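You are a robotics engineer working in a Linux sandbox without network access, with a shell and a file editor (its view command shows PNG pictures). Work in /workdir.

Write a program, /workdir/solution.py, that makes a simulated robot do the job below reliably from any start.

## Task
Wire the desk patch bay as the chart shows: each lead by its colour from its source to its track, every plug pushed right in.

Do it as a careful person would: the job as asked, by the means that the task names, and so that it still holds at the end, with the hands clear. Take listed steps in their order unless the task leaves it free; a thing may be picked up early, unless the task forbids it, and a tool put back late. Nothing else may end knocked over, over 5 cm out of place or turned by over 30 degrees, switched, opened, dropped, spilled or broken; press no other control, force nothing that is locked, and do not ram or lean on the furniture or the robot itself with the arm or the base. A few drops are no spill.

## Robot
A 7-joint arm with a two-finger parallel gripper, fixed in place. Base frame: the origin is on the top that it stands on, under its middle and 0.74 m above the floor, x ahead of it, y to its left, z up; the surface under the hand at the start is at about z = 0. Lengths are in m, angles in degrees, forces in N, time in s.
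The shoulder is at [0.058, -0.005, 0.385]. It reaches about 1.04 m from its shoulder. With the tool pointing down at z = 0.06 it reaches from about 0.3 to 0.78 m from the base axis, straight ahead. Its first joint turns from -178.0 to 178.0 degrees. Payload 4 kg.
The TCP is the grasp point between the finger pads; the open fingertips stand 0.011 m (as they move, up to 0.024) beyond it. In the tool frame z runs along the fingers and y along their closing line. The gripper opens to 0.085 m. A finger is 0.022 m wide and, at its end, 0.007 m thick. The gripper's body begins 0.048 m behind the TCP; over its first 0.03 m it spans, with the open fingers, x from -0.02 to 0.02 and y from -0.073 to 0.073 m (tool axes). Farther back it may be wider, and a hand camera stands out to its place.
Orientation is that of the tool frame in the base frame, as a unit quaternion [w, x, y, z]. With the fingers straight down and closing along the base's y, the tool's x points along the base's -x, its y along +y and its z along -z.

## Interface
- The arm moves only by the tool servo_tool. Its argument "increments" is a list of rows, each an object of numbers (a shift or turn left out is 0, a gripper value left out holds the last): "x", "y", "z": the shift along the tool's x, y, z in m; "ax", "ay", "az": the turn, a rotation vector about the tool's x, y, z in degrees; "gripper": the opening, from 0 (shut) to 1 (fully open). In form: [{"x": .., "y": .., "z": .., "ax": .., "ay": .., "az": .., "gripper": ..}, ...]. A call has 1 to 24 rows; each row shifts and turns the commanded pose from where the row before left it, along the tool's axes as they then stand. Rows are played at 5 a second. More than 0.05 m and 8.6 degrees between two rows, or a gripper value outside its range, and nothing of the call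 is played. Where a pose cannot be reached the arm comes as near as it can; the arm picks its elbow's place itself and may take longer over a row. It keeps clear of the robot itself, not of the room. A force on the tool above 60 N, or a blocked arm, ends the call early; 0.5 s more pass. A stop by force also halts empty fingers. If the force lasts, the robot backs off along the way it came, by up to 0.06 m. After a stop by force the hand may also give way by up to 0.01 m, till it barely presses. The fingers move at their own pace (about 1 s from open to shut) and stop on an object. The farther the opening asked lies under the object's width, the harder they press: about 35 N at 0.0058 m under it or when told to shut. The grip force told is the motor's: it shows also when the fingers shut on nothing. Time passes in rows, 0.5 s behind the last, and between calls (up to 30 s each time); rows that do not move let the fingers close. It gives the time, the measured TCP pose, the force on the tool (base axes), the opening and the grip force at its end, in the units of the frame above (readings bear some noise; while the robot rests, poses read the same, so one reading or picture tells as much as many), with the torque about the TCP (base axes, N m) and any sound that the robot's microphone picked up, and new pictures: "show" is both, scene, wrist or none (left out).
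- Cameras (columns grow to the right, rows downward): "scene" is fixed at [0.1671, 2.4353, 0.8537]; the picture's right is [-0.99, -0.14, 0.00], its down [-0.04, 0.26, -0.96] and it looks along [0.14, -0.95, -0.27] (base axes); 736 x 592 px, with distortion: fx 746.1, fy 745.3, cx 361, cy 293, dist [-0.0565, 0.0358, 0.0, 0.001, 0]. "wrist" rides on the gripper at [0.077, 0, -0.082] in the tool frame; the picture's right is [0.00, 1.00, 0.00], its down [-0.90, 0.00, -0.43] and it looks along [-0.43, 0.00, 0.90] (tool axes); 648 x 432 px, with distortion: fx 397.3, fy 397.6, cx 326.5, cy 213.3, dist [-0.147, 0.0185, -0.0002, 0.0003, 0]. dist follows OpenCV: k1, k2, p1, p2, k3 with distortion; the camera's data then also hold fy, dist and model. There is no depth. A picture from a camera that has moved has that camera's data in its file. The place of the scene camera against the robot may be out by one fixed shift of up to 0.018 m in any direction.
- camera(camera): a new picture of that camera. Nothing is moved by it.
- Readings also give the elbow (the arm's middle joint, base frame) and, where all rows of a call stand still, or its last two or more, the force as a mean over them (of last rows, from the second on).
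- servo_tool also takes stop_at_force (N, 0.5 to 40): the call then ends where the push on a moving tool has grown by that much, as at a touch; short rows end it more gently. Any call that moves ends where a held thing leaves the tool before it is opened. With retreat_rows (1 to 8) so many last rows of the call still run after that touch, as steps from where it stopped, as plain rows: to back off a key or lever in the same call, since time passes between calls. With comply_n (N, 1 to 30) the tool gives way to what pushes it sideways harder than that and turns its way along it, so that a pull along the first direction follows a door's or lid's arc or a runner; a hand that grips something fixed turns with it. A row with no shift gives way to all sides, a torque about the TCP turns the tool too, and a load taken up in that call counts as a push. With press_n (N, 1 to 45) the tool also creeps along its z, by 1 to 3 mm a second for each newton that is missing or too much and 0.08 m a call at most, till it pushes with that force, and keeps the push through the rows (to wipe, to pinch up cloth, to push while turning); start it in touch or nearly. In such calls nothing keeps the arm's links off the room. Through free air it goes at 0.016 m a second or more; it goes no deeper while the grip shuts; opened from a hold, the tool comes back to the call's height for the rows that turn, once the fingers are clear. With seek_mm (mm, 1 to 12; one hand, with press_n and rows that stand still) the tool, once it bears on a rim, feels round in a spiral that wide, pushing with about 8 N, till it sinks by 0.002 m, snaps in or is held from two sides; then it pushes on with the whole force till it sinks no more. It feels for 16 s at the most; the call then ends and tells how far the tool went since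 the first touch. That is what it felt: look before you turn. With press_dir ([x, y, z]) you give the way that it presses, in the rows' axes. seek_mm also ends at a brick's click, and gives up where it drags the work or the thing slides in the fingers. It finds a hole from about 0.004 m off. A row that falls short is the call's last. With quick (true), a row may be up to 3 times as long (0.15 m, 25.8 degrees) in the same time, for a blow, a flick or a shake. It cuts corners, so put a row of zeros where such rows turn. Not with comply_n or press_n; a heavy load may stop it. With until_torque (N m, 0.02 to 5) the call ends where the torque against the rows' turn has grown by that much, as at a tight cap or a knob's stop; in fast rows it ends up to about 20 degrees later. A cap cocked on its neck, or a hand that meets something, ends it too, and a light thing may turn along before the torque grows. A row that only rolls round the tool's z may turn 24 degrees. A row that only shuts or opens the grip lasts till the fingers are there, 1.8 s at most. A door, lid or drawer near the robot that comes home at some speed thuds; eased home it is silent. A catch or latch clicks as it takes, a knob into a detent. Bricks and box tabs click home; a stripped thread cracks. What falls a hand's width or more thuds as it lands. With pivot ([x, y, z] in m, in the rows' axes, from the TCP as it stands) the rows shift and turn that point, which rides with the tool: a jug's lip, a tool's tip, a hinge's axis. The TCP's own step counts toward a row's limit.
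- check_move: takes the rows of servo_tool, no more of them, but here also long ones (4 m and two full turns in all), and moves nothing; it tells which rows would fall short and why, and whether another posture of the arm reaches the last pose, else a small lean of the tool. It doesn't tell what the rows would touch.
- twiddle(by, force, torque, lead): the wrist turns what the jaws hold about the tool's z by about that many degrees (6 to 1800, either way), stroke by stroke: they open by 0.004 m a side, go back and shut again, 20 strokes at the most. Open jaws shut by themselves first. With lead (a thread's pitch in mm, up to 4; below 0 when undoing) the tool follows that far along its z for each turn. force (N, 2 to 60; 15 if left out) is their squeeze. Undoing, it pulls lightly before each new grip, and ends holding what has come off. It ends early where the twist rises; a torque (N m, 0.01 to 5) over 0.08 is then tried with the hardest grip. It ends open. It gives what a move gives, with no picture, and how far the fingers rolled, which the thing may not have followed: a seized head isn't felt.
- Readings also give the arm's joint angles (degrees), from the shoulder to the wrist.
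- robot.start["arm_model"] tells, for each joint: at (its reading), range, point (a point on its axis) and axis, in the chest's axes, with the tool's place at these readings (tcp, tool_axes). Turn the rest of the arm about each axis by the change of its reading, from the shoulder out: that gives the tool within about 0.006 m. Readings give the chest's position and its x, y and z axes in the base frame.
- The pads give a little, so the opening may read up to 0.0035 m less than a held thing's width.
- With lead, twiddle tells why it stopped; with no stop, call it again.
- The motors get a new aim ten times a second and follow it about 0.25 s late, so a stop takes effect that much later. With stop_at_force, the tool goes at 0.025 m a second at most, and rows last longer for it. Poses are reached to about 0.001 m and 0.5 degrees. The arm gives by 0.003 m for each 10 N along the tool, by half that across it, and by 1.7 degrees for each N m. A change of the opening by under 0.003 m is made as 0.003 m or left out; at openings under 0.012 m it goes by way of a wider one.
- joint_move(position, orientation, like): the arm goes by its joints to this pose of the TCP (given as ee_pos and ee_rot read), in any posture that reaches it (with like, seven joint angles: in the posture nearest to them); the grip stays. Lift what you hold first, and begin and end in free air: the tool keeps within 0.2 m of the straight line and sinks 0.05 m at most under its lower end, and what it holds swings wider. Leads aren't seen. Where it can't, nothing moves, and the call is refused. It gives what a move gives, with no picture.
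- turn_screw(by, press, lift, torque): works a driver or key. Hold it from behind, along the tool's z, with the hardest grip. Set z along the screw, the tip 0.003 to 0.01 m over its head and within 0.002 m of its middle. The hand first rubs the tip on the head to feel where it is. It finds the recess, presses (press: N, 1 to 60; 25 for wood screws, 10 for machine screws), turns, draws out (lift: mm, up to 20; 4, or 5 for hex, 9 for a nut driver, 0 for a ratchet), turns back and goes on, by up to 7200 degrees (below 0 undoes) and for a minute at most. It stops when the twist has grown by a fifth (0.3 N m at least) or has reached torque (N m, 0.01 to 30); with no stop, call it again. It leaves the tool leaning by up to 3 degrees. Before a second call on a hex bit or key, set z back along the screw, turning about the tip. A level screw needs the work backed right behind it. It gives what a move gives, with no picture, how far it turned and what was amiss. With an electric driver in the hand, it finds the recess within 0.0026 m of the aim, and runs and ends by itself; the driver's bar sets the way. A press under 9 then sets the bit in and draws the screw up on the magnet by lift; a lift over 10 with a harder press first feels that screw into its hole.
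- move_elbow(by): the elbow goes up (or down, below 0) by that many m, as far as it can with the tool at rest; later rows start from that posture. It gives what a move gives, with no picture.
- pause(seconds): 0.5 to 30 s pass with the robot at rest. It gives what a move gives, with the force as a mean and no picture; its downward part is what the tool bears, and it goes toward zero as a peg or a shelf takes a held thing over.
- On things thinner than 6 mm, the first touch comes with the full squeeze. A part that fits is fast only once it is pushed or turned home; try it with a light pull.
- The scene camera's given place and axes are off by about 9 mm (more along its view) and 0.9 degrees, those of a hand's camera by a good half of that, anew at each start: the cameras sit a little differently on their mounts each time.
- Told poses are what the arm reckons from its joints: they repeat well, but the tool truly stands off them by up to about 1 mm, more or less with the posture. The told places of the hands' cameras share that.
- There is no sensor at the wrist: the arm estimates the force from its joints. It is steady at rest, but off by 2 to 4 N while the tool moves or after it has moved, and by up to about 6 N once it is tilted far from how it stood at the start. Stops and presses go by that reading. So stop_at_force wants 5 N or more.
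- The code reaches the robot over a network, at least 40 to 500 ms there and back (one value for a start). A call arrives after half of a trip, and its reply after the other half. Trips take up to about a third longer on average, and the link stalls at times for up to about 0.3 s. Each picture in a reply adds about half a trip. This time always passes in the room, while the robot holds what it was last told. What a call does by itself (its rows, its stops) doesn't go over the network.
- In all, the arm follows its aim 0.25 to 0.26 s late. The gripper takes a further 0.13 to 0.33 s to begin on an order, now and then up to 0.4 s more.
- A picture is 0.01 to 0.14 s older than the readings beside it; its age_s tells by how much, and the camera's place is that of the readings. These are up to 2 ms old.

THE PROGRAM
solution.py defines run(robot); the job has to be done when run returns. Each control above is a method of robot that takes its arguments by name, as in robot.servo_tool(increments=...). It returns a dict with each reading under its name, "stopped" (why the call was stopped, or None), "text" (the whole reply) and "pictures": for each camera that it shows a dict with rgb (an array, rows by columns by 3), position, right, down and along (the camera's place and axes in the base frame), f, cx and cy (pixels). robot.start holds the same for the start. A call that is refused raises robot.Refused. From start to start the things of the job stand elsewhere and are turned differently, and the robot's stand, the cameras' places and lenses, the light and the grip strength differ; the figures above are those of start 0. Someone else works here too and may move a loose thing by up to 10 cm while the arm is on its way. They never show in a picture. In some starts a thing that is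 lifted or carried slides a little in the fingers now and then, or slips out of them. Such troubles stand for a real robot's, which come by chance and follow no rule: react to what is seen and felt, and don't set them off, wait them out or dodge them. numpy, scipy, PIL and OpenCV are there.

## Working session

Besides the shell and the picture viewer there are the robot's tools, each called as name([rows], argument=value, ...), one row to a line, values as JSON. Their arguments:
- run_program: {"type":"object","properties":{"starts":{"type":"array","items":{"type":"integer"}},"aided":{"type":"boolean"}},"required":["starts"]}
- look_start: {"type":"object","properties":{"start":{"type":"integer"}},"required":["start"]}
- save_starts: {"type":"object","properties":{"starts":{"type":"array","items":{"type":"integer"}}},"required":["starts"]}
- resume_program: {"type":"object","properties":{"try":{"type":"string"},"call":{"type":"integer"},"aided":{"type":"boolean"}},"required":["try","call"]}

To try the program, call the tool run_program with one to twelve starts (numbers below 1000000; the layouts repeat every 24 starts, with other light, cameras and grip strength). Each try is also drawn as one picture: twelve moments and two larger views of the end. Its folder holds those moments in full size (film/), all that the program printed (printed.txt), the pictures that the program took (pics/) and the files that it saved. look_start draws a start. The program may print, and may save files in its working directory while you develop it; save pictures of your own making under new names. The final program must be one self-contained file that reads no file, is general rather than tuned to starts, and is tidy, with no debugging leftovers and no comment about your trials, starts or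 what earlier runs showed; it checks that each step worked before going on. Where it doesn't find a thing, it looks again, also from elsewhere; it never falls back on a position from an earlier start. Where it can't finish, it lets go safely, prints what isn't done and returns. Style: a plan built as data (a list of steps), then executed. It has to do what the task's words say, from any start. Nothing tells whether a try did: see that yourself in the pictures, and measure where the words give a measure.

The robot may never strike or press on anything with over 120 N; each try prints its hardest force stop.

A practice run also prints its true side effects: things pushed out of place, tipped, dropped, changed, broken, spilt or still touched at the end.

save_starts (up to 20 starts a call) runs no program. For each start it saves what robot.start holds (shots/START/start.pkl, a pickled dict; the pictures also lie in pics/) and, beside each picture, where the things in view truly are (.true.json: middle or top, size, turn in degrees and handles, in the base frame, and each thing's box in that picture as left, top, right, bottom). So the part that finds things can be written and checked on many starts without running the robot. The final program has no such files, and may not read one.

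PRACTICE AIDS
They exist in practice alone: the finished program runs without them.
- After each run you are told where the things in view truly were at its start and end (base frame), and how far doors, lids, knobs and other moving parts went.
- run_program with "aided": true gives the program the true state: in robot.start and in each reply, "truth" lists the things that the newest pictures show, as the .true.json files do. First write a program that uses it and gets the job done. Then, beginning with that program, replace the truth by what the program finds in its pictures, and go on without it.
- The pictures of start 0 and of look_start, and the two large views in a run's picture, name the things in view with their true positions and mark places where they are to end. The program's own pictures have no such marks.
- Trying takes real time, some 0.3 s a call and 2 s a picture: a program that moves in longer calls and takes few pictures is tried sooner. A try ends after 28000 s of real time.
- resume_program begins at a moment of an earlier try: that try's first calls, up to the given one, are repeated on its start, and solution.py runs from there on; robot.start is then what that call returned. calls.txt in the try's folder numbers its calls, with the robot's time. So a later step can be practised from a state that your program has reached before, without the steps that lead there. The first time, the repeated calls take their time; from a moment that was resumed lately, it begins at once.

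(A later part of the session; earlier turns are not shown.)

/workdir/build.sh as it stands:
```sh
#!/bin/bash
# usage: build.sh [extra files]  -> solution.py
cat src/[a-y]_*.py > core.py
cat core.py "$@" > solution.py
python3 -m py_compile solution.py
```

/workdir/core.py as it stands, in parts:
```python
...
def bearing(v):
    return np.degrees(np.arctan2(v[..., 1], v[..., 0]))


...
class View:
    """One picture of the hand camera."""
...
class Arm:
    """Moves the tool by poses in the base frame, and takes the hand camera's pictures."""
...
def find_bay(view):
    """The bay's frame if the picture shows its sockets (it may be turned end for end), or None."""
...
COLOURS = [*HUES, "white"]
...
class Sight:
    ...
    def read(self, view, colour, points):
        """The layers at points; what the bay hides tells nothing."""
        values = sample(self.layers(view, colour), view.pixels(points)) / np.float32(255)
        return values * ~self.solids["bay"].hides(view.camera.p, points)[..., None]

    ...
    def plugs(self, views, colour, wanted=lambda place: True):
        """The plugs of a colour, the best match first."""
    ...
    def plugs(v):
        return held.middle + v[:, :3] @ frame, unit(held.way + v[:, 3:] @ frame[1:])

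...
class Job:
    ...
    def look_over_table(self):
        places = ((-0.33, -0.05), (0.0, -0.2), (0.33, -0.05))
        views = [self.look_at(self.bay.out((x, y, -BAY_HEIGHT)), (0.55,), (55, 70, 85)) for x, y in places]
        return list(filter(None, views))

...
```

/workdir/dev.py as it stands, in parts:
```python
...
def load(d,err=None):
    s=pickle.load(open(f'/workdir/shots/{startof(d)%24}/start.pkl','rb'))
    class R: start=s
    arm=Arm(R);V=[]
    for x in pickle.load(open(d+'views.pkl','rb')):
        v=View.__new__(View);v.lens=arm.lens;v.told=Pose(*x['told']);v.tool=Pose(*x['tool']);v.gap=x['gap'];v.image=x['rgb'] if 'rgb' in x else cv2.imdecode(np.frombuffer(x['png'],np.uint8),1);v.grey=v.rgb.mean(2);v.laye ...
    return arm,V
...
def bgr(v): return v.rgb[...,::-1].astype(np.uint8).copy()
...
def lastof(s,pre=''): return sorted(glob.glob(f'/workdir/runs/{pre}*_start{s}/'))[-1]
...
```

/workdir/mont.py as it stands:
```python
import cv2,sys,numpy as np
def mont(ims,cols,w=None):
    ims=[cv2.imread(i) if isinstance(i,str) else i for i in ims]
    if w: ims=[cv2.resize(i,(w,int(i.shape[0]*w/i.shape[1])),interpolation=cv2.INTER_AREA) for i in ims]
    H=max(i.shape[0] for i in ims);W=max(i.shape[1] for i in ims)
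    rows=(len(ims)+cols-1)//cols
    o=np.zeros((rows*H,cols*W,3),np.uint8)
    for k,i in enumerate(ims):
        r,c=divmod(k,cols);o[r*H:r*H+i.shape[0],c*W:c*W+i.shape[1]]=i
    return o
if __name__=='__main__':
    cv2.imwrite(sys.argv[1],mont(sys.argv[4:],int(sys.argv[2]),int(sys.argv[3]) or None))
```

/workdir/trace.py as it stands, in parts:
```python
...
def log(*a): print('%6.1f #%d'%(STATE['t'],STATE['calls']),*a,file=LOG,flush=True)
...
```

```bash
cd /workdir && cat > t24.py <<'E'
from dev import *
ims=[]
for s in (5,7,2):
    d=lastof(s,'026');arm,V=load(d)
    import re
    vs=[int(x) for x in re.findall(r' R .* v(\d+)',open(d+'log.txt').read())]
    for i in (vs[0],vs[14],vs[-1]):
        im=cv2.resize(bgr(V[i]),None,fx=.7,fy=.7);cv2.putText(im,'%d v%d gap %.1f'%(s,i,V[i].gap*1000),(5,15),0,.5,(255,255,0),1);ims.append(im)
    print(s,[round(V[i].gap*1000,1) for i in vs])
cv2.imwrite('v/a.png',mont(ims,3))
E
python3 t24.py; grep -B3 -A1 STOP runs/026_start[57]/log.txt | cut -c1-200; grep -v view runs/026_start0/log.txt | tail -8 | cut -c1-300
```

```text
5 [12.8, 12.8, 12.8, 12.8, 12.8, 12.8, 12.8, 12.8, 12.8, 12.8, 12.8, 12.8, 12.8, 12.8, 12.8, 12.8, 12.8, 12.8, 12.8, 12.8, 12.8, 12.8, 12.8, 12.8, 12.8, 13.1]
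7 [13.2, 13.2, 13.2, 13.2, 12.9, 12.9, 12.9, 12.9, 12.9, 12.9, 12.9, 12.9, 13.2, 13.2, 12.9, 13.2, 12.9, 12.9, 12.9, 12.9]
2 [12.7, 12.7, 12.7, 12.7, 12.7, 12.7, 12.7, 12.7, 12.7, 12.7, 12.7, 12.7, 12.7, 12.7, 12.7, 12.7, 12.7, 12.7, 12.7, 12.7, 12.7, 12.7, 12.7, 12.7, 12.7, 12.7, 12.7, 12.7, 12.7, 12.7, 12.7, 12.7]
runs/026_start5/log.txt- 561.7 #201 R S Y100 d-10 l45 r242 D235 z7 h218 t83 v41
runs/026_start5/log.txt- 580.5 #206 view 42 [ 0.63 -0.03  0.11]
runs/026_start5/log.txt- 580.5 #206 R S Y100 d-10 l70 r250 D236 z7 h221 t83 v42
runs/026_start5/log.txt: 583.8 #207 STOP stopped in row 13: the held thing left the tool; the commanded pose is [0.5434, 0.2643, 0.1965] [-0.4, 1.3, 0.1]
runs/026_start5/log.txt- 583.8 #207 ^^^^^^^^^^^^^^^^^^^^^^^^^^^^^^^^^^^^^^^^^^^^^^^^^^^^^^^^^^^^^^^^^^^^^^^^^^^^^
--
runs/026_start7/log.txt- 485.8 #171 R S Y0 d25 l45 r205 D211 z7 h177 t83 v35
runs/026_start7/log.txt- 502.8 #176 view 36 [0.55 0.04 0.12]
runs/026_start7/log.txt- 502.8 #176 R S Y0 d25 l70 r229 D231 z7 h211 t83 v36
runs/026_start7/log.txt: 510.5 #178 STOP stopped in row 1: the held thing left the tool; the commanded pose is  [0.4903, 0.3662, 0.3766] [-2.2, 0.1, 0.5]
runs/026_start7/log.txt- 510.5 #178 ^^^^^^^^^^^^^^^^^^^^^^^^^^^^^^^^^^^^^^^^^^^^^^^^^^^^^^^^^^^^^^^^^^^^^^^^^^^^^^
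  File "solution.py", line 1919, in run
    try: _run(Spy(robot))
         ~~~~^^^^^^^^^^^^
  File "solution.py", line 1942, in _run
    _,colour,place=min(opts,key=lambda o:o[0])
                   ~~~^^^^^^^^^^^^^^^^^^^^^^^^
ValueError: min() iterable argument is empty
```

View /workdir/v/a.png

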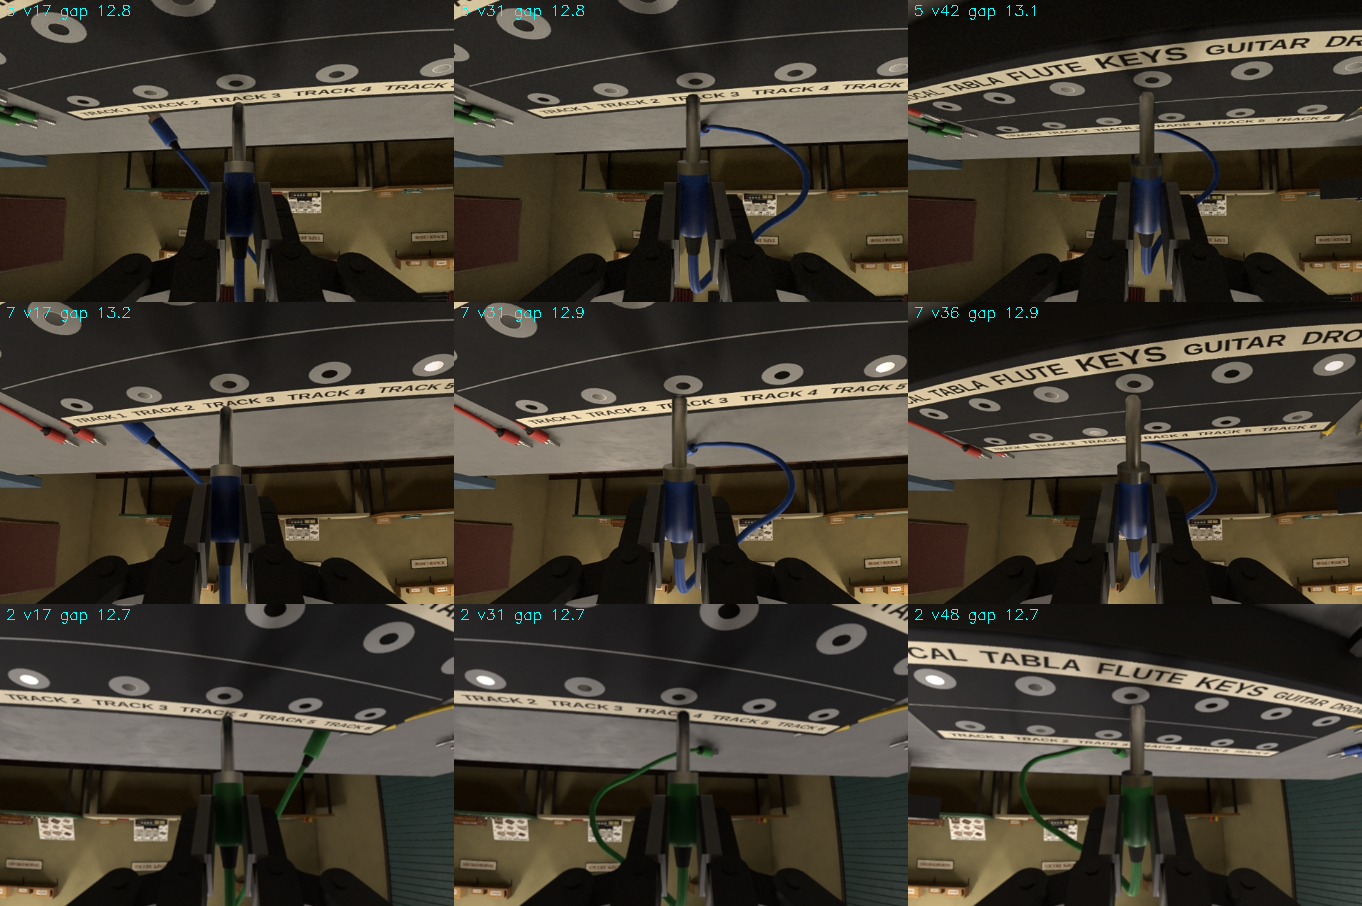

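```bash
cd /workdir && ls shots/11 shots/11/pics; python3 - <<'E'
import json
t=json.load(open('/workdir/shots/11/pics/000_scene.true.json'))
print(type(t), (t if isinstance(t,list) else list(t.keys()))[:3] if isinstance(t,list) else t.keys())
E
ls -d runs/*_start11 runs/*_start23; for s in 0 1 2 3 4 5 6 7 8 9 10 11 13 23; do f=$(grep -l ' bay \[' runs/*_start$s/log.txt | tail -1); echo $s $f $(grep -m1 ' bay \[' $f | cut -c1-70); done
```

```text
shots/11:
pics
start.pkl

shots/11/pics:
000_scene.json
000_scene.png
000_scene.true.json
000_wrist.json
000_wrist.png
000_wrist.true.json
<class 'dict'> dict_keys(['time_s', 'things'])
runs/016_start11
runs/016_start23
runs/019_start11
0 runs/026_start0/log.txt 45.9 #29 bay [ 0.4791 -0.2098 0.0454] -179.97209548015755 [ 0.079
1 runs/026_start1/log.txt 58.5 #34 bay [ 0.5869 -0.1474 0.0454] -44.712242539517746 [ 0.0756
2 runs/026_start2/log.txt 50.9 #30 bay [ 0.5164 -0.0781 0.0455] -44.5346254960493 [ 0.0774 -0
3 runs/019_start3/log.txt 52.8 #34 bay [ 0.516 -0.0787 0.0458] -44.76188689097545 [ 0.0722 -
4 runs/024_start4/log.txt 54.3 #30 bay [0.5231 0.0838 0.0455] -134.77568862258744 [ 0.079 -0.
5 runs/026_start5/log.txt 53.4 #33 bay [0.5586 0.1201 0.0453] -134.95954217659335 [ 0.0734 -0.
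6 runs/019_start6/log.txt 66.8 #32 bay [ 0.5301 -0.1608 0.0452] 179.86238562940656 [ 0.0787
7 runs/026_start7/log.txt 74.0 #37 bay [0.4868 0.1918 0.0455] -135.02474825889314 [ 0.073 0.
8 runs/026_start8/log.txt 55.2 #33 bay [0.4876 0.0492 0.0453] -134.68022364967763 [ 0.0746 -0.
9 runs/019_start9/log.txt 58.5 #32 bay [ 0.516 -0.0786 0.0454] -45.14682256278133 [ 0.0792
10 runs/023_start10/log.txt 49.3 #30 bay [0.4711 0.2607 0.0452] -0.14935856343747175 [ 0.077 -0
11 runs/019_start11/log.txt 51.5 #31 bay [0.3109 0.1791 0.045 ] -89.88389678229301 [ 0.0796 -0.0
13
23grep: runs/*_start13/log.txt: No such file or directory
```

```bash
cd /workdir && cat > t25.py <<'E'
from dev import *
import json,re
bays={}
for s in range(24):
    st=pickle.load(open(f'shots/{s}/start.pkl','rb'))
    T=[t for n in ('scene','wrist') for t in json.load(open(f'shots/{s}/pics/000_{n}.true.json'))['things']]
    class R: start=st
    arm=Arm(R)
    fs=[f for f in sorted(glob.glob(f'runs/*_start{s}/log.txt')) if ' bay [' in open(f).read()]
    b=None
    if fs:
        m=re.search(r' bay \[(.*?)\] (\S+)',open(fs[-1]).read());b=(np.array(m[1].split(),float),float(m[2]))
    else:
        f=find_bay(View(arm.lens,st['pictures']['wrist'],arm.pose,arm.gap))
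        if f: b=(f.p,bearing(f.R[:,0]))
    names=sorted({t['name'] for t in T if 'plug' not in t['name'] and 'lead' not in t['name']})
    sc=st['pictures']['scene']
    print(s,b and (b[0].round(2),round(b[1])),bool(fs),len({(t['name'],tuple(t.get('centre',[0]))) for t in T if 'plug' in t['name']}),names,np.round(st['ee_pos'],2),np.round(sc['position'],1))
E
python3 t25.py | cut -c1-170
```

```text
0 (array([ 0.48, -0.21,  0.05]), -180) True 10 [] [0.45 0.1  0.36] [0.2 2.4 0.9]
1 (array([ 0.59, -0.15,  0.05]), -45) True 10 [] [ 0.25 -0.37  0.31] [ 0.4 -0.5  0.7]
2 (array([ 0.52, -0.08,  0.05]), -45) True 10 [] [ 0.5  -0.2   0.32] [ 0.1 -0.6  0.7]
3 (array([ 0.52, -0.08,  0.05]), -45) True 10 [] [ 0.52 -0.11  0.33] [-0.5 -1.9  1.4]
4 (array([0.52, 0.08, 0.05]), -135) True 10 [] [0.25 0.37 0.28] [-1.6  1.7  1.4]
5 (array([0.56, 0.12, 0.05]), -135) True 10 [] [0.34 0.25 0.36] [-1.7  2.2  1.5]
6 (array([ 0.53, -0.16,  0.05]), 180) True 10 [] [ 0.49 -0.24  0.36] [-0.2  1.   1.2]
7 (array([0.49, 0.19, 0.05]), -135) True 8 [] [ 0.57 -0.01  0.29] [-1.2  1.   1.2]
8 (array([0.49, 0.05, 0.05]), -135) True 2 [] [ 0.46 -0.28  0.34] [-1.9  2.6  1.2]
9 (array([ 0.52, -0.08,  0.05]), -45) True 10 [] [0.42 0.34 0.31] [ 0.6 -0.9  1.5]
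10 (array([0.47, 0.26, 0.05]), 0) True 10 [] [0.26 0.37 0.34] [ 1.2 -1.2  1. ]
11 (array([0.31, 0.18, 0.04]), -90) True 10 [] [0.45 0.09 0.36] [0.2 0.6 0.7]
12 None False 10 [] [0.49 0.23 0.3 ] [0.4 0.6 0.5]
13 None False 10 [] [0.5  0.21 0.31] [0.1 0.5 0.5]
14 None False 10 [] [0.28 0.38 0.25] [ 0.2 -0.5  0.7]
15 (array([0.31, 0.43, 0.04]), 90) False 10 [] [0.17 0.53 0.27] [0.4 0.6 0.7]
16 (array([0.56, 0.12, 0.04]), 45) False 10 [] [0.44 0.29 0.27] [0.1 0.6 0.7]
17 (array([0.49, 0.04, 0.04]), 45) False 10 [] [ 0.37 -0.23  0.31] [-1.6  1.7  1.5]
18 (array([ 0.51, -0.07,  0.04]), 136) False 10 [] [0.45 0.04 0.36] [ 0.  -1.6  1.1]
19 None False 10 [] [-0.03  0.53  0.27] [0.4 0.5 0.7]
20 (array([ 0.52, -0.08,  0.04]), 135) False 10 [] [0.51 0.15 0.27] [ 0.5 -1.   1.4]
21 (array([0.52, 0.32, 0.04]), 0) False 10 [] [0.45 0.3  0.36] [0.4 0.5 0.7]
22 (array([ 0.48, -0.21,  0.04]), 0) False 11 [] [ 0.41 -0.36  0.29] [-0.2  0.9  1.2]
23 (array([0.56, 0.12, 0.04]), 45) False 10 [] [ 0.58 -0.07  0.27] [-1.5  1.9  1.6]
```

```bash
cd /workdir && cat > e5.py <<'E'

def _run(robot):
    job=Job(robot)
    for step in (job.find_the_bay, job.read_the_chart, job.measure_the_bay): step()
    log('> survey_the_table')
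    views=job.look_over_table()
    for colour in COLOURS: job.sight.plugs(views,colour,job.is_loose)
E
./build.sh trace.py e5.py
```

```text
(no output)
```

run_program(starts=[12,13,14,15,16,17,18,19,20,21,22,23])

```text
start 12: the program ran to its end; ended at 68 s after 43 calls; force stops 0; side effects: none; picture: runs/027_start12/film.png
truly, at the start (base frame, m): red patch lead middle [0.221, 0.698, 0.003]; red plug middle [0.106, 0.669, 0.006], turned -65.0 degrees; red plug middle [0.125, 0.628, 0.006], turned -65.0 degrees; yellow patch lead middle [0.308, 0.127, 0.005]; yellow plug middle [0.225, 0.209, 0.006], turned -125.0 degrees; yellow plug middle [0.203, 0.18, 0.007], turned -125.0 degrees; green patch lead middle [0.407, 0.769, 0.003]; green plug middle [0.29, 0.787, 0.006], turned -87.0 degrees; green plug middle [0.292, 0.741, 0.007], turned -87.0 degrees; blue patch lead middle [0.324, -0.09, 0.003]; blue plug middle [0.233, -0.014, 0.006], turned -119.0 degrees; blue plug middle [0.211, -0.054, 0.006], turned -119.0 degrees; white patch lead middle [0.269, 0.078, 0.003]; white plug middle [0.149, 0.086, 0.006], turned -84.0 degrees; white plug middle [0.159, 0.041, 0.006], turned -84.0 degrees; orange patch lead middle [0.219, 0.54, 0.003]
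truly, at the end (base frame, m): red patch lead middle [0.221, 0.698, 0.003]; red plug middle [0.106, 0.669, 0.006], turned -65.0 degrees; red plug middle [0.125, 0.628, 0.006], turned -65.0 degrees; yellow patch lead middle [0.308, 0.127, 0.005]; yellow plug middle [0.225, 0.209, 0.006], turned -125.0 degrees; yellow plug middle [0.203, 0.18, 0.007], turned -125.0 degrees; green patch lead middle [0.407, 0.769, 0.003]; green plug middle [0.29, 0.787, 0.006], turned -87.0 degrees; green plug middle [0.292, 0.741, 0.007], turned -87.0 degrees; blue patch lead middle [0.324, -0.09, 0.003]; blue plug middle [0.233, -0.014, 0.006], turned -119.0 degrees; blue plug middle [0.211, -0.054, 0.006], turned -119.0 degrees; white patch lead middle [0.269, 0.078, 0.003]; white plug middle [0.149, 0.086, 0.006], turned -84.0 degrees; white plug middle [0.159, 0.041, 0.006], turned -84.0 degrees; orange patch lead middle [0.219, 0.54, 0.003]

start 13: the program ran to its end; ended at 73 s after 43 calls; force stops 0; side effects: none; picture: runs/027_start13/film.png
truly, at the start (base frame, m): red patch lead middle [0.454, 0.717, 0.004]; red plug middle [0.336, 0.714, 0.007], turned -80.0 degrees; red plug middle [0.345, 0.678, 0.006], turned -81.0 degrees; yellow patch lead middle [0.28, 0.19, 0.006]; yellow plug middle [0.178, 0.249, 0.006], turned -94.0 degrees; yellow plug middle [0.174, 0.204, 0.006], turned -94.0 degrees; green patch lead middle [0.417, 0.759, 0.005]; green plug middle [0.318, 0.822, 0.006], turned -113.0 degrees; green plug middle [0.305, 0.79, 0.007], turned -116.0 degrees; blue patch lead middle [0.286, 0.028, 0.003]; blue plug middle [0.174, -0.009, 0.006], turned -61.0 degrees; blue plug middle [0.195, -0.048, 0.006], turned -61.0 degrees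; white patch lead middle [0.333, 0.144, 0.003]; white plug middle [0.221, 0.105, 0.006], turned -59.0 degrees; white plug middle [0.244, 0.066, 0.006], turned -59.0 degrees; orange patch lead middle [0.297, 0.586, 0.003]
truly, at the end (base frame, m): red patch lead middle [0.454, 0.717, 0.004]; red plug middle [0.336, 0.714, 0.007], turned -80.0 degrees; red plug middle [0.345, 0.678, 0.006], turned -81.0 degrees; yellow patch lead middle [0.28, 0.19, 0.006]; yellow plug middle [0.178, 0.249, 0.006], turned -94.0 degrees; yellow plug middle [0.174, 0.204, 0.006], turned -94.0 degrees; green patch lead middle [0.417, 0.759, 0.005]; green plug middle [0.318, 0.822, 0.006], turned -113.0 degrees; green plug middle [0.305, 0.79, 0.007], turned -116.0 degrees; blue patch lead middle [0.286, 0.028, 0.003]; blue plug middle [0.174, -0.009, 0.006], turned -61.0 degrees; blue plug middle [0.195, -0.048, 0.006], turned -61.0 degrees; white patch lead middle [0.333, 0.144, 0.003]; white plug middle [0.221, 0.105, 0.006], turned -59.0 degrees; white plug middle [0.244, 0.066, 0.006], turned -59.0 degrees; orange patch lead middle [0.297, 0.586, 0.003]

start 14: the program ran to its end; ended at 85 s after 42 calls; force stops 0; side effects: none; picture: runs/027_start14/film.png
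truly, at the start (base frame, m): red patch lead middle [0.7, 0.382, 0.005]; red plug middle [0.6, 0.436, 0.006], turned -117.0 degrees; red plug middle [0.58, 0.396, 0.006], turned -117.0 degrees; yellow patch lead middle [0.384, 0.06, 0.003]; yellow plug middle [0.324, 0.158, 0.006], turned -110.0 degrees; yellow plug middle [0.309, 0.115, 0.006], turned -110.0 degrees; green patch lead middle [0.77, 0.426, 0.003]; green plug middle [0.727, 0.536, 0.006], turned -148.0 degrees; green plug middle [0.689, 0.512, 0.006], turned -148.0 degrees; blue patch lead middle [0.374, -0.291, 0.003]; blue plug middle [0.284, -0.216, 0.006], turned -119.0 degrees; blue plug middle [0.262, -0.255, 0.006], turned -119.0 degrees; white patch lead middle [0.297, -0.018, 0.003]; white plug middle [0.24, 0.085, 0.006], turned -140.0 degrees; white plug middle [0.205, 0.056, 0.006], turned -140.0 degrees; orange patch lead middle [0.805, 0.235, 0.003]
truly, at the end (base frame, m): red patch lead middle [0.7, 0.382, 0.005]; red plug middle [0.6, 0.436, 0.006], turned -117.0 degrees; red plug middle [0.58, 0.396, 0.006], turned -117.0 degrees; yellow patch lead middle [0.384, 0.06, 0.003]; yellow plug middle [0.324, 0.158, 0.006], turned -110.0 degrees; yellow plug middle [0.309, 0.115, 0.006], turned -110.0 degrees; green patch lead middle [0.77, 0.426, 0.003]; green plug middle [0.727, 0.536, 0.006], turned -148.0 degrees; green plug middle [0.689, 0.512, 0.006], turned -148.0 degrees; blue patch lead middle [0.374, -0.291, 0.003]; blue plug middle [0.284, -0.216, 0.006], turned -119.0 degrees; blue plug middle [0.262, -0.255, 0.006], turned -119.0 degrees; white patch lead middle [0.297, -0.018, 0.003]; white plug middle [0.24, 0.085, 0.006], turned -140.0 degrees; white plug middle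 [0.205, 0.056, 0.006], turned -140.0 degrees; orange patch lead middle [0.805, 0.235, 0.003]

start 15: the program ran to its end; ended at 75 s after 42 calls; force stops 0; side effects: none; picture: runs/027_start15/film.png
truly, at the start (base frame, m): red patch lead middle [0.404, 0.722, 0.003]; red plug middle [0.294, 0.765, 0.006], turned -100.0 degrees; red plug middle [0.286, 0.721, 0.006], turned -100.0 degrees; yellow patch lead middle [0.301, 0.242, 0.004]; yellow plug middle [0.182, 0.231, 0.006], turned -62.0 degrees; yellow plug middle [0.204, 0.191, 0.006], turned -62.0 degrees; green patch lead middle [0.331, 0.803, 0.003]; green plug middle [0.223, 0.851, 0.006], turned -103.0 degrees; green plug middle [0.214, 0.807, 0.006], turned -103.0 degrees; blue patch lead middle [0.294, 0.016, 0.003]; blue plug middle [0.176, 0.019, 0.006], turned -80.0 degrees; blue plug middle [0.183, -0.025, 0.006], turned -81.0 degrees; white patch lead middle [0.412, 0.164, 0.003]; white plug middle [0.294, 0.151, 0.006], turned -72.0 degrees; white plug middle [0.308, 0.108, 0.006], turned -72.0 degrees; orange patch lead middle [0.274, 0.626, 0.003]
truly, at the end (base frame, m): red patch lead middle [0.404, 0.722, 0.003]; red plug middle [0.294, 0.765, 0.006], turned -100.0 degrees; red plug middle [0.286, 0.721, 0.006], turned -100.0 degrees; yellow patch lead middle [0.301, 0.242, 0.004]; yellow plug middle [0.182, 0.231, 0.006], turned -62.0 degrees; yellow plug middle [0.204, 0.191, 0.006], turned -62.0 degrees; green patch lead middle [0.331, 0.803, 0.003]; green plug middle [0.223, 0.851, 0.006], turned -103.0 degrees; green plug middle [0.214, 0.807, 0.006], turned -103.0 degrees; blue patch lead middle [0.294, 0.016, 0.003]; blue plug middle [0.176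, 0.019, 0.006], turned -80.0 degrees; blue plug middle [0.183, -0.025, 0.006], turned -81.0 degrees; white patch lead middle [0.412, 0.164, 0.003]; white plug middle [0.294, 0.151, 0.006], turned -72.0 degrees; white plug middle [0.308, 0.108, 0.006], turned -72.0 degrees; orange patch lead middle [0.274, 0.626, 0.003]

start 16: the program ran to its end; ended at 65 s after 42 calls; force stops 0; side effects: none; picture: runs/027_start16/film.png
truly, at the start (base frame, m): red patch lead middle [0.706, 0.356, 0.003]; red plug middle [0.638, 0.453, 0.006], turned -134.0 degrees; red plug middle [0.607, 0.421, 0.006], turned -134.0 degrees; yellow patch lead middle [0.421, -0.033, 0.003]; yellow plug middle [0.343, 0.059, 0.006], turned -122.0 degrees; yellow plug middle [0.32, 0.02, 0.006], turned -122.0 degrees; green patch lead middle [0.821, 0.503, 0.003]; green plug middle [0.714, 0.555, 0.006], turned -105.0 degrees; green plug middle [0.703, 0.512, 0.006], turned -105.0 degrees; blue patch lead middle [0.361, -0.32, 0.003]; blue plug middle [0.291, -0.225, 0.006], turned -134.0 degrees; blue plug middle [0.264, -0.255, 0.006], turned -134.0 degrees; white patch lead middle [0.358, -0.213, 0.003]; white plug middle [0.344, -0.093, 0.006], turned -162.0 degrees; white plug middle [0.302, -0.112, 0.006], turned -163.0 degrees; orange patch lead middle [0.783, 0.258, 0.003]
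truly, at the end (base frame, m): red patch lead middle [0.706, 0.356, 0.003]; red plug middle [0.638, 0.453, 0.006], turned -134.0 degrees; red plug middle [0.607, 0.421, 0.006], turned -134.0 degrees; yellow patch lead middle [0.421, -0.033, 0.003]; yellow plug middle [0.343, 0.059, 0.006], turned -122.0 degrees; yellow plug middle [0.32, 0.02, 0.006], turned -122.0 degrees; green patch lead middle [0.821, 0.503, 0.003]; green plug middle [0.714, 0.555, 0.006], turned -105.0 degrees; green plug middle [0.703, 0.512, 0.006], turned -105.0 degrees; blue patch lead middle [0.361, -0.32, 0.003]; blue plug middle [0.291, -0.225, 0.006], turned -134.0 degrees; blue plug middle [0.264, -0.255, 0.006], turned -134.0 degrees; white patch lead middle [0.358, -0.213, 0.003]; white plug middle [0.344, -0.093, 0.006], turned -162.0 degrees; white plug middle [0.302, -0.112, 0.006], turned -163.0 degrees; orange patch lead middle [0.783, 0.258, 0.003]

start 17: the program ran to its end; ended at 72 s after 41 calls; force stops 0; side effects: none; picture: runs/027_start17/film.png
truly, at the start (base frame, m): red patch lead middle [0.721, 0.262, 0.003]; red plug middle [0.65, 0.359, 0.006], turned -134.0 degrees; red plug middle [0.623, 0.322, 0.006], turned -133.0 degrees; yellow patch lead middle [0.325, -0.11, 0.003]; yellow plug middle [0.315, 0.007, 0.006], turned -161.0 degrees; yellow plug middle [0.271, -0.004, 0.006], turned -164.0 degrees; green patch lead middle [0.82, 0.23, 0.003]; green plug middle [0.817, 0.348, 0.006], turned -167.0 degrees; green plug middle [0.773, 0.338, 0.006], turned -167.0 degrees; blue patch lead middle [0.125, -0.302, 0.003]; white patch lead middle [0.334, -0.171, 0.005]; white plug middle [0.229, -0.12, 0.007], turned -107.0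 degrees; white plug middle [0.216, -0.162, 0.006], turned -103.0 degrees; orange patch lead middle [0.706, 0.218, 0.009]; orange plug middle [0.591, 0.243, 0.007], turned 71.0 degrees; orange plug middle [0.602, 0.204, 0.008], turned 106.0 degrees
truly, at the end (base frame, m): red patch lead middle [0.721, 0.262, 0.003]; red plug middle [0.65, 0.359, 0.006], turned -134.0 degrees; red plug middle [0.623, 0.322, 0.006], turned -133.0 degrees; yellow patch lead middle [0.325, -0.11, 0.003]; yellow plug middle [0.315, 0.007, 0.006], turned -161.0 degrees; yellow plug middle [0.271, -0.004, 0.006], turned -164.0 degrees; green patch lead middle [0.82, 0.23, 0.003]; green plug middle [0.817, 0.348, 0.006], turned -167.0 degrees; green plug middle [0.773, 0.338, 0.006], turned -167.0 degrees; blue patch lead middle [0.125, -0.302, 0.003]; blue plug middle [0.132, -0.185, 0.006], turned -173.0 degrees; blue plug middle [0.088, -0.19, 0.006], turned -173.0 degrees; white patch lead middle [0.334, -0.171, 0.005]; white plug middle [0.229, -0.12, 0.007], turned -107.0 degrees; white plug middle [0.216, -0.162, 0.006], turned -103.0 degrees; orange patch lead middle [0.706, 0.218, 0.009]

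start 18: the program ran to its end; ended at 66 s after 41 calls; force stops 0; side effects: none; picture: runs/027_start18/film.png
truly, at the start (base frame, m): red patch lead middle [0.27, 0.066, 0.003]; red plug middle [0.175, 0.001, 0.006], turned -50.0 degrees; red plug middle [0.203, -0.034, 0.006], turned -50.0 degrees; yellow patch lead middle [0.551, -0.269, 0.003]; yellow plug middle [0.432, -0.281, 0.006], turned -64.0 degrees; yellow plug middle [0.451, -0.321, 0.006], turned -64.0 degrees; green patch lead middle [0.239, 0.376, 0.003]; green plug middle [0.186, 0.27, 0.006], turned -16.0 degrees; green plug middle [0.229, 0.258, 0.006], turned -16.0 degrees; blue patch lead middle [0.77, -0.362, 0.003]; blue plug middle [0.699, -0.458, 0.006], turned -11.0 degrees; blue plug middle [0.743, -0.467, 0.006], turned -11.0 degrees; white patch lead middle [0.823, -0.254, 0.003]; white plug middle [0.711, -0.289, 0.006], turned -61.0 degrees; white plug middle [0.732, -0.329, 0.006], turned -61.0 degrees; orange patch lead middle [0.439, 0.16, 0.003]
truly, at the end (base frame, m): red patch lead middle [0.27, 0.066, 0.003]; red plug middle [0.175, 0.001, 0.006], turned -50.0 degrees; red plug middle [0.203, -0.034, 0.006], turned -50.0 degrees; yellow patch lead middle [0.551, -0.269, 0.003]; yellow plug middle [0.432, -0.281, 0.006], turned -64.0 degrees; yellow plug middle [0.451, -0.321, 0.006], turned -64.0 degrees; green patch lead middle [0.239, 0.376, 0.003]; green plug middle [0.186, 0.27, 0.006], turned -16.0 degrees; green plug middle [0.229, 0.258, 0.006], turned -16.0 degrees; blue patch lead middle [0.77, -0.362, 0.003]; blue plug middle [0.699, -0.458, 0.006], turned -11.0 degrees; blue plug middle [0.743, -0.467, 0.006], turned -11.0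 degrees; white patch lead middle [0.823, -0.254, 0.003]; white plug middle [0.711, -0.289, 0.006], turned -61.0 degrees; white plug middle [0.732, -0.329, 0.006], turned -61.0 degrees; orange patch lead middle [0.439, 0.16, 0.003]

start 19: the program ran to its end; ended at 62 s after 40 calls; force stops 0; side effects: none; picture: runs/027_start19/film.png
truly, at the start (base frame, m): red patch lead middle [0.247, 0.71, 0.003]; red plug middle [0.129, 0.721, 0.006], turned -84.0 degrees; red plug middle [0.133, 0.677, 0.006], turned -84.0 degrees; yellow patch lead middle [0.232, 0.342, 0.027]; yellow plug middle [0.165, 0.28, 0.007], turned -60.0 degrees; yellow plug middle [0.188, 0.241, 0.007], turned -60.0 degrees; green patch lead middle [0.348, 0.801, 0.003]; green plug middle [0.23, 0.806, 0.006], turned -81.0 degrees; green plug middle [0.237, 0.761, 0.006], turned -81.0 degrees; blue patch lead middle [0.433, -0.011, 0.003]; blue plug middle [0.316, -0.021, 0.006], turned -74.0 degrees; blue plug middle [0.328, -0.065, 0.006], turned -74.0 degrees; white patch lead middle [0.274, 0.177, 0.003]; white plug middle [0.154, 0.181, 0.006], turned -72.0 degrees; white plug middle [0.168, 0.138, 0.006], turned -72.0 degrees; orange patch lead middle [0.242, 0.588, 0.003]
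truly, at the end (base frame, m): red patch lead middle [0.247, 0.71, 0.003]; red plug middle [0.129, 0.721, 0.006], turned -84.0 degrees; red plug middle [0.133, 0.677, 0.006], turned -84.0 degrees; yellow patch lead middle [0.232, 0.342, 0.027]; yellow plug middle [0.165, 0.28, 0.007], turned -60.0 degrees; yellow plug middle [0.188, 0.241, 0.007], turned -60.0 degrees; green patch lead middle [0.348, 0.801, 0.003]; green plug middle [0.23, 0.806, 0.006], turned -81.0 degrees; green plug middle [0.237, 0.761, 0.006], turned -81.0 degrees; blue patch lead middle [0.433, -0.011, 0.003]; blue plug middle [0.316, -0.021, 0.006], turned -74.0 degrees; blue plug middle [0.328, -0.065, 0.006], turned -74.0 degrees; white patch lead middle [0.274, 0.177, 0.003]; white plug middle [0.154, 0.181, 0.006], turned -72.0 degrees; white plug middle [0.168, 0.138, 0.006], turned -72.0 degrees; orange patch lead middle [0.242, 0.588, 0.003]

start 20: the program ran to its end; ended at 67 s after 41 calls; force stops 0; side effects: none; picture: runs/027_start20/film.png
truly, at the start (base frame, m): red patch lead middle [0.293, 0.178, 0.003]; red plug middle [0.207, 0.097, 0.006], turned -36.0 degrees; red plug middle [0.243, 0.071, 0.006], turned -36.0 degrees; yellow patch lead middle [0.574, -0.257, 0.005]; yellow plug middle [0.46, -0.291, 0.006], turned -42.0 degrees; yellow plug middle [0.494, -0.321, 0.006], turned -42.0 degrees; green patch lead middle [0.309, 0.371, 0.003]; green plug middle [0.218, 0.296, 0.006], turned -39.0 degrees; green plug middle [0.252, 0.268, 0.006], turned -39.0 degrees; blue patch lead middle [0.631, -0.316, 0.003]; blue plug middle [0.559, -0.409, 0.006], turned -27.0 degrees; blue plug middle [0.599, -0.429, 0.006], turned -27.0 degrees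; white patch lead middle [0.744, -0.281, 0.003]; white plug middle [0.661, -0.364, 0.006], turned -33.0 degrees; white plug middle [0.698, -0.389, 0.006], turned -34.0 degrees; orange patch lead middle [0.405, 0.081, 0.004]
truly, at the end (base frame, m): red patch lead middle [0.293, 0.178, 0.003]; red plug middle [0.207, 0.097, 0.006], turned -36.0 degrees; red plug middle [0.243, 0.071, 0.006], turned -36.0 degrees; yellow patch lead middle [0.574, -0.257, 0.005]; yellow plug middle [0.46, -0.291, 0.006], turned -42.0 degrees; yellow plug middle [0.494, -0.321, 0.006], turned -42.0 degrees; green patch lead middle [0.309, 0.371, 0.003]; green plug middle [0.218, 0.296, 0.006], turned -39.0 degrees; green plug middle [0.252, 0.268, 0.006], turned -39.0 degrees; blue patch lead middle [0.631, -0.316, 0.003]; blue plug middle [0.559, -0.409, 0.006], turned -27.0 degrees; blue plug middle [0.599, -0.429, 0.006], turned -27.0 degrees; white patch lead middle [0.744, -0.281, 0.003]; white plug middle [0.661, -0.364, 0.006], turned -33.0 degrees; white plug middle [0.698, -0.389, 0.006], turned -34.0 degrees; orange patch lead middle [0.405, 0.081, 0.004]

start 21: the program ran to its end; ended at 45 s after 25 calls; force stops 1, the hardest at 78 N; side effects: none; picture: runs/027_start21/film.png
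truly, at the start (base frame, m): red patch lead middle [0.142, 0.238, 0.003]; red plug middle [0.167, 0.123, 0.006], turned 24.0 degrees; red plug middle [0.209, 0.141, 0.006], turned 23.0 degrees; yellow patch lead middle [0.724, 0.277, 0.005]; yellow plug middle [0.708, 0.161, 0.006], turned 4.0 degrees; yellow plug middle [0.753, 0.164, 0.006], turned 4.0 degrees; green patch lead middle [0.044, 0.445, 0.003]; green plug middle [0.033, 0.328, 0.006], turned 6.0 degrees; green plug middle [0.077, 0.332, 0.006], turned 6.0 degrees; blue patch lead middle [0.938, 0.243, 0.003]; blue plug middle [0.88, 0.14, 0.006], turned -19.0 degrees; blue plug middle [0.922, 0.126, 0.006], turned -19.0 degrees; white patch lead middle [0.8, 0.395, 0.003]; white plug middle [0.791, 0.277, 0.006], turned 7.0 degrees; white plug middle [0.836, 0.283, 0.006], turned 7.0 degrees; orange patch lead middle [0.365, 0.219, 0.003]
truly, at the end (base frame, m): red patch lead middle [0.142, 0.238, 0.003]; yellow patch lead middle [0.724, 0.277, 0.005]; yellow plug middle [0.708, 0.161, 0.006], turned 4.0 degrees; yellow plug middle [0.753, 0.164, 0.006], turned 4.0 degrees; green patch lead middle [0.044, 0.445, 0.003]; green plug middle [0.033, 0.328, 0.006], turned 6.0 degrees; green plug middle [0.077, 0.332, 0.006], turned 6.0 degrees; blue patch lead middle [0.938, 0.243, 0.003]; blue plug middle [0.88, 0.14, 0.006], turned -19.0 degrees; blue plug middle [0.922, 0.126, 0.006], turned -19.0 degrees; white patch lead middle [0.8, 0.395, 0.003]; white plug middle [0.791, 0.277, 0.006], turned 7.0 degrees; white plug middle [0.836, 0.283, 0.006], turned 7.0 degrees; orange patch lead middle [0.365, 0.219, 0.003]; orange plug middle [0.384, 0.134, 0.006], turned -9.0 degrees; orange plug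 middle [0.428, 0.127, 0.006], turned -9.0 degrees

start 22: the program ran to its end; ended at 59 s after 39 calls; force stops 0; side effects: none; picture: runs/027_start22/film.png
truly, at the start (base frame, m): red patch lead middle [0.813, -0.122, 0.003]; red plug middle [0.793, -0.003, 0.006], turned -153.0 degrees; red plug middle [0.753, -0.024, 0.006], turned -153.0 degrees; yellow patch lead middle [0.238, -0.211, 0.003]; yellow plug middle [0.295, -0.108, 0.006], turned 162.0 degrees; yellow plug middle [0.253, -0.094, 0.006], turned 162.0 degrees; green patch lead middle [0.87, -0.304, 0.003]; green plug middle [0.897, -0.189, 0.006], turned 178.0 degrees; green plug middle [0.853, -0.188, 0.006], turned 178.0 degrees; blue patch lead middle [0.133, -0.129, 0.003]; blue plug middle [0.198, -0.03, 0.006], turned 158.0 degrees; blue plug middle [0.156, -0.013, 0.006], turned 158.0 degrees; white plug middle [0.181, -0.198, 0.006], turned -170.0 degrees; orange patch lead middle [0.674, -0.166, 0.003]; orange plug middle [0.671, -0.055, 0.006], turned -179.0 degrees; orange plug middle [0.626, -0.055, 0.006], turned -179.0 degrees
truly, at the end (base frame, m): red patch lead middle [0.813, -0.122, 0.003]; red plug middle [0.793, -0.003, 0.006], turned -153.0 degrees; red plug middle [0.753, -0.024, 0.006], turned -153.0 degrees; yellow patch lead middle [0.238, -0.211, 0.003]; yellow plug middle [0.295, -0.108, 0.006], turned 162.0 degrees; yellow plug middle [0.253, -0.094, 0.006], turned 162.0 degrees; green patch lead middle [0.87, -0.304, 0.003]; green plug middle [0.897, -0.189, 0.006], turned 178.0 degrees; green plug middle [0.853, -0.188, 0.006], turned 178.0 degrees; blue patch lead middle [0.133, -0.129, 0.003]; blue plug middle [0.198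, -0.03, 0.006], turned 158.0 degrees; blue plug middle [0.156, -0.013, 0.006], turned 158.0 degrees; white patch lead middle [0.178, -0.316, 0.003]; white plug middle [0.181, -0.198, 0.006], turned -170.0 degrees; white plug middle [0.134, -0.206, 0.008], turned -169.0 degrees; orange patch lead middle [0.674, -0.166, 0.003]

start 23: the program ran to its end; ended at 68 s after 42 calls; force stops 0; side effects: none; picture: runs/027_start23/film.png
truly, at the start (base frame, m): red patch lead middle [0.737, 0.329, 0.003]; red plug middle [0.711, 0.445, 0.006], turned -156.0 degrees; red plug middle [0.67, 0.427, 0.006], turned -156.0 degrees; yellow patch lead middle [0.415, -0.021, 0.003]; yellow plug middle [0.351, 0.081, 0.006], turned -125.0 degrees; yellow plug middle [0.325, 0.044, 0.006], turned -125.0 degrees; green patch lead middle [0.824, 0.388, 0.003]; green plug middle [0.811, 0.506, 0.006], turned -162.0 degrees; green plug middle [0.768, 0.492, 0.006], turned -162.0 degrees; blue patch lead middle [0.298, -0.208, 0.004]; blue plug middle [0.235, -0.109, 0.008], turned -135.0 degrees; white patch lead middle [0.24, -0.086, 0.003]; white plug middle [0.243, 0.032, 0.006], turned -170.0 degrees; orange patch lead middle [0.509, 0.184, 0.024]; orange plug middle [0.556, 0.285, 0.007], turned -168.0 degrees; orange plug middle [0.512, 0.274, 0.007], turned -165.0 degrees
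truly, at the end (base frame, m): red patch lead middle [0.737, 0.329, 0.003]; red plug middle [0.711, 0.445, 0.006], turned -156.0 degrees; red plug middle [0.67, 0.427, 0.006], turned -156.0 degrees; yellow patch lead middle [0.415, -0.021, 0.003]; yellow plug middle [0.351, 0.081, 0.006], turned -125.0 degrees; yellow plug middle [0.325, 0.044, 0.006], turned -125.0 degrees; green patch lead middle [0.824, 0.388, 0.003]; green plug middle [0.811, 0.506, 0.006], turned -162.0 degrees; green plug middle [0.768, 0.492, 0.006], turned -162.0 degrees; blue patch lead middle [0.298, -0.208, 0.004]; blue plug middle [0.235, -0.109, 0.008], turned -135.0 degrees; blue plug middle [0.201, -0.14, 0.006], turned -136.0 degrees; white patch lead middle [0.24, -0.086, 0.003]; white plug middle [0.243, 0.032, 0.006], turned -170.0 degrees; white plug middle [0.199, 0.025, 0.006], turned -170.0 degrees; orange patch lead middle [0.509, 0.184, 0.024]
```

```bash
cd /workdir && cut -c1-220 runs/027_start21/log.txt | tail -22; for s in 12 13 14 15 16 17 18 19 20 22 23; do grep -h ' bay \[' runs/027_start$s/log.txt | sed 's/.*bay/bay/' | cut -c1-200; done | awk '{print $1,$2,$3,$4,$5,$6,$10,$11,$12,$13,$14,$15,$16,$17,$18,$19,$20,$21}'
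```

```text
   0.0 #0 > find_the_bay 
   8.9 #5 view 0 [0.44 0.13 0.62]
  12.7 #8 view 1 [0.29 0.32 0.62]
  12.7 #8 > read_the_chart 
  16.7 #11 view 2 [0.56 0.29 0.54]
  20.4 #14 view 3 [0.52 0.26 0.59]
  20.4 #14 > measure_the_bay 
  24.5 #17 view 4 [0.52 0.29 0.3 ]
  28.8 #20 view 5 [0.6  0.17 0.24]
  34.6 #23 view 6 [0.38 0.23 0.24]
  45.0 #25 STOP stopped in row 24: the force on the tool passed its limit at 78 N (the [0.4514, 0.3646, 0.076] [-1.5, -1.4, 2.9]
  45.0 #25 ! travel a move was stopped: stopped in row 24: the force on the tool passed its limit at 78 N (the readings are from after the stop); the commanded pose is now the measured one
  45.0 #25 ^^^^^^^^^^^^^^^^^^^^
  File "solution.py", line 370, in move
    raise Halted(f"a move was stopped: {stopped}")
<run_path>.Halted: a move was stopped: stopped in row 24: the force on the tool passed its limit at 78 N (the readings are from after the stop); the commanded pose is now the measured one

bay [0.3091 0.379 0.0449] -90.15151019891934 [ {'red': [2, 0], 'orange': [3, 5], 'yellow': [0, 1], 'green': [4, 2],
bay [0.3095 0.3803 0.045 ] -90.37289275109609 -0.0928] {'red': [2, 0], 'orange': [3, 5], 'yellow': [0, 1], 'green': [4,
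bay [0.5576 0.119 0.0454] -135.22989628982958 [ {'red': [2, 0], 'orange': [3, 5], 'yellow': [0, 1], 'green': [4, 2],
bay [0.3111 0.4298 0.046 ] -90.00566284769324 -0.0824] {'red': [2, 0], 'orange': [3, 5], 'yellow': [0, 1], 'green': [4,
bay [0.5585 0.1216 0.0457] -135.19701535997055 [ {'red': [2, 0], 'orange': [3, 5], 'yellow': [0, 1], 'green': [4, 2],
bay [0.4861 0.0509 0.045 ] -136.23123476888898 -0.0853] {'red': [2, 0], 'orange': [3, 5], 'yellow': [0, 1], 'green': [4,
bay [ 0.5163 -0.077 0.0452] -44.46195488325533 -0.0718] {'red': [2, 0], 'orange': [3, 5], 'yellow': [0, 1], 'green': [4,
bay [0.3111 0.3804 0.0456] -89.10936861126045 [ {'red': [2, 0], 'orange': [3, 5], 'yellow': [0, 1], 'green': [4, 2],
bay [ 0.5173 -0.0783 0.0452] -44.79922696196182 -0.0849] {'red': [2, 0], 'orange': [3, 5], 'yellow': [0, 1], 'green': [4,
bay [ 0.4794 -0.2095 0.0456] 179.75168477671372 -0.0799] {'red': [2, 0], 'orange': [3, 5], 'yellow': [0, 1], 'green': [4,
bay [0.5585 0.1198 0.0451] -135.15600846555594 [ {'red': [2, 0], 'orange': [3, 5], 'yellow': [0, 1], 'green': [4, 2],
```

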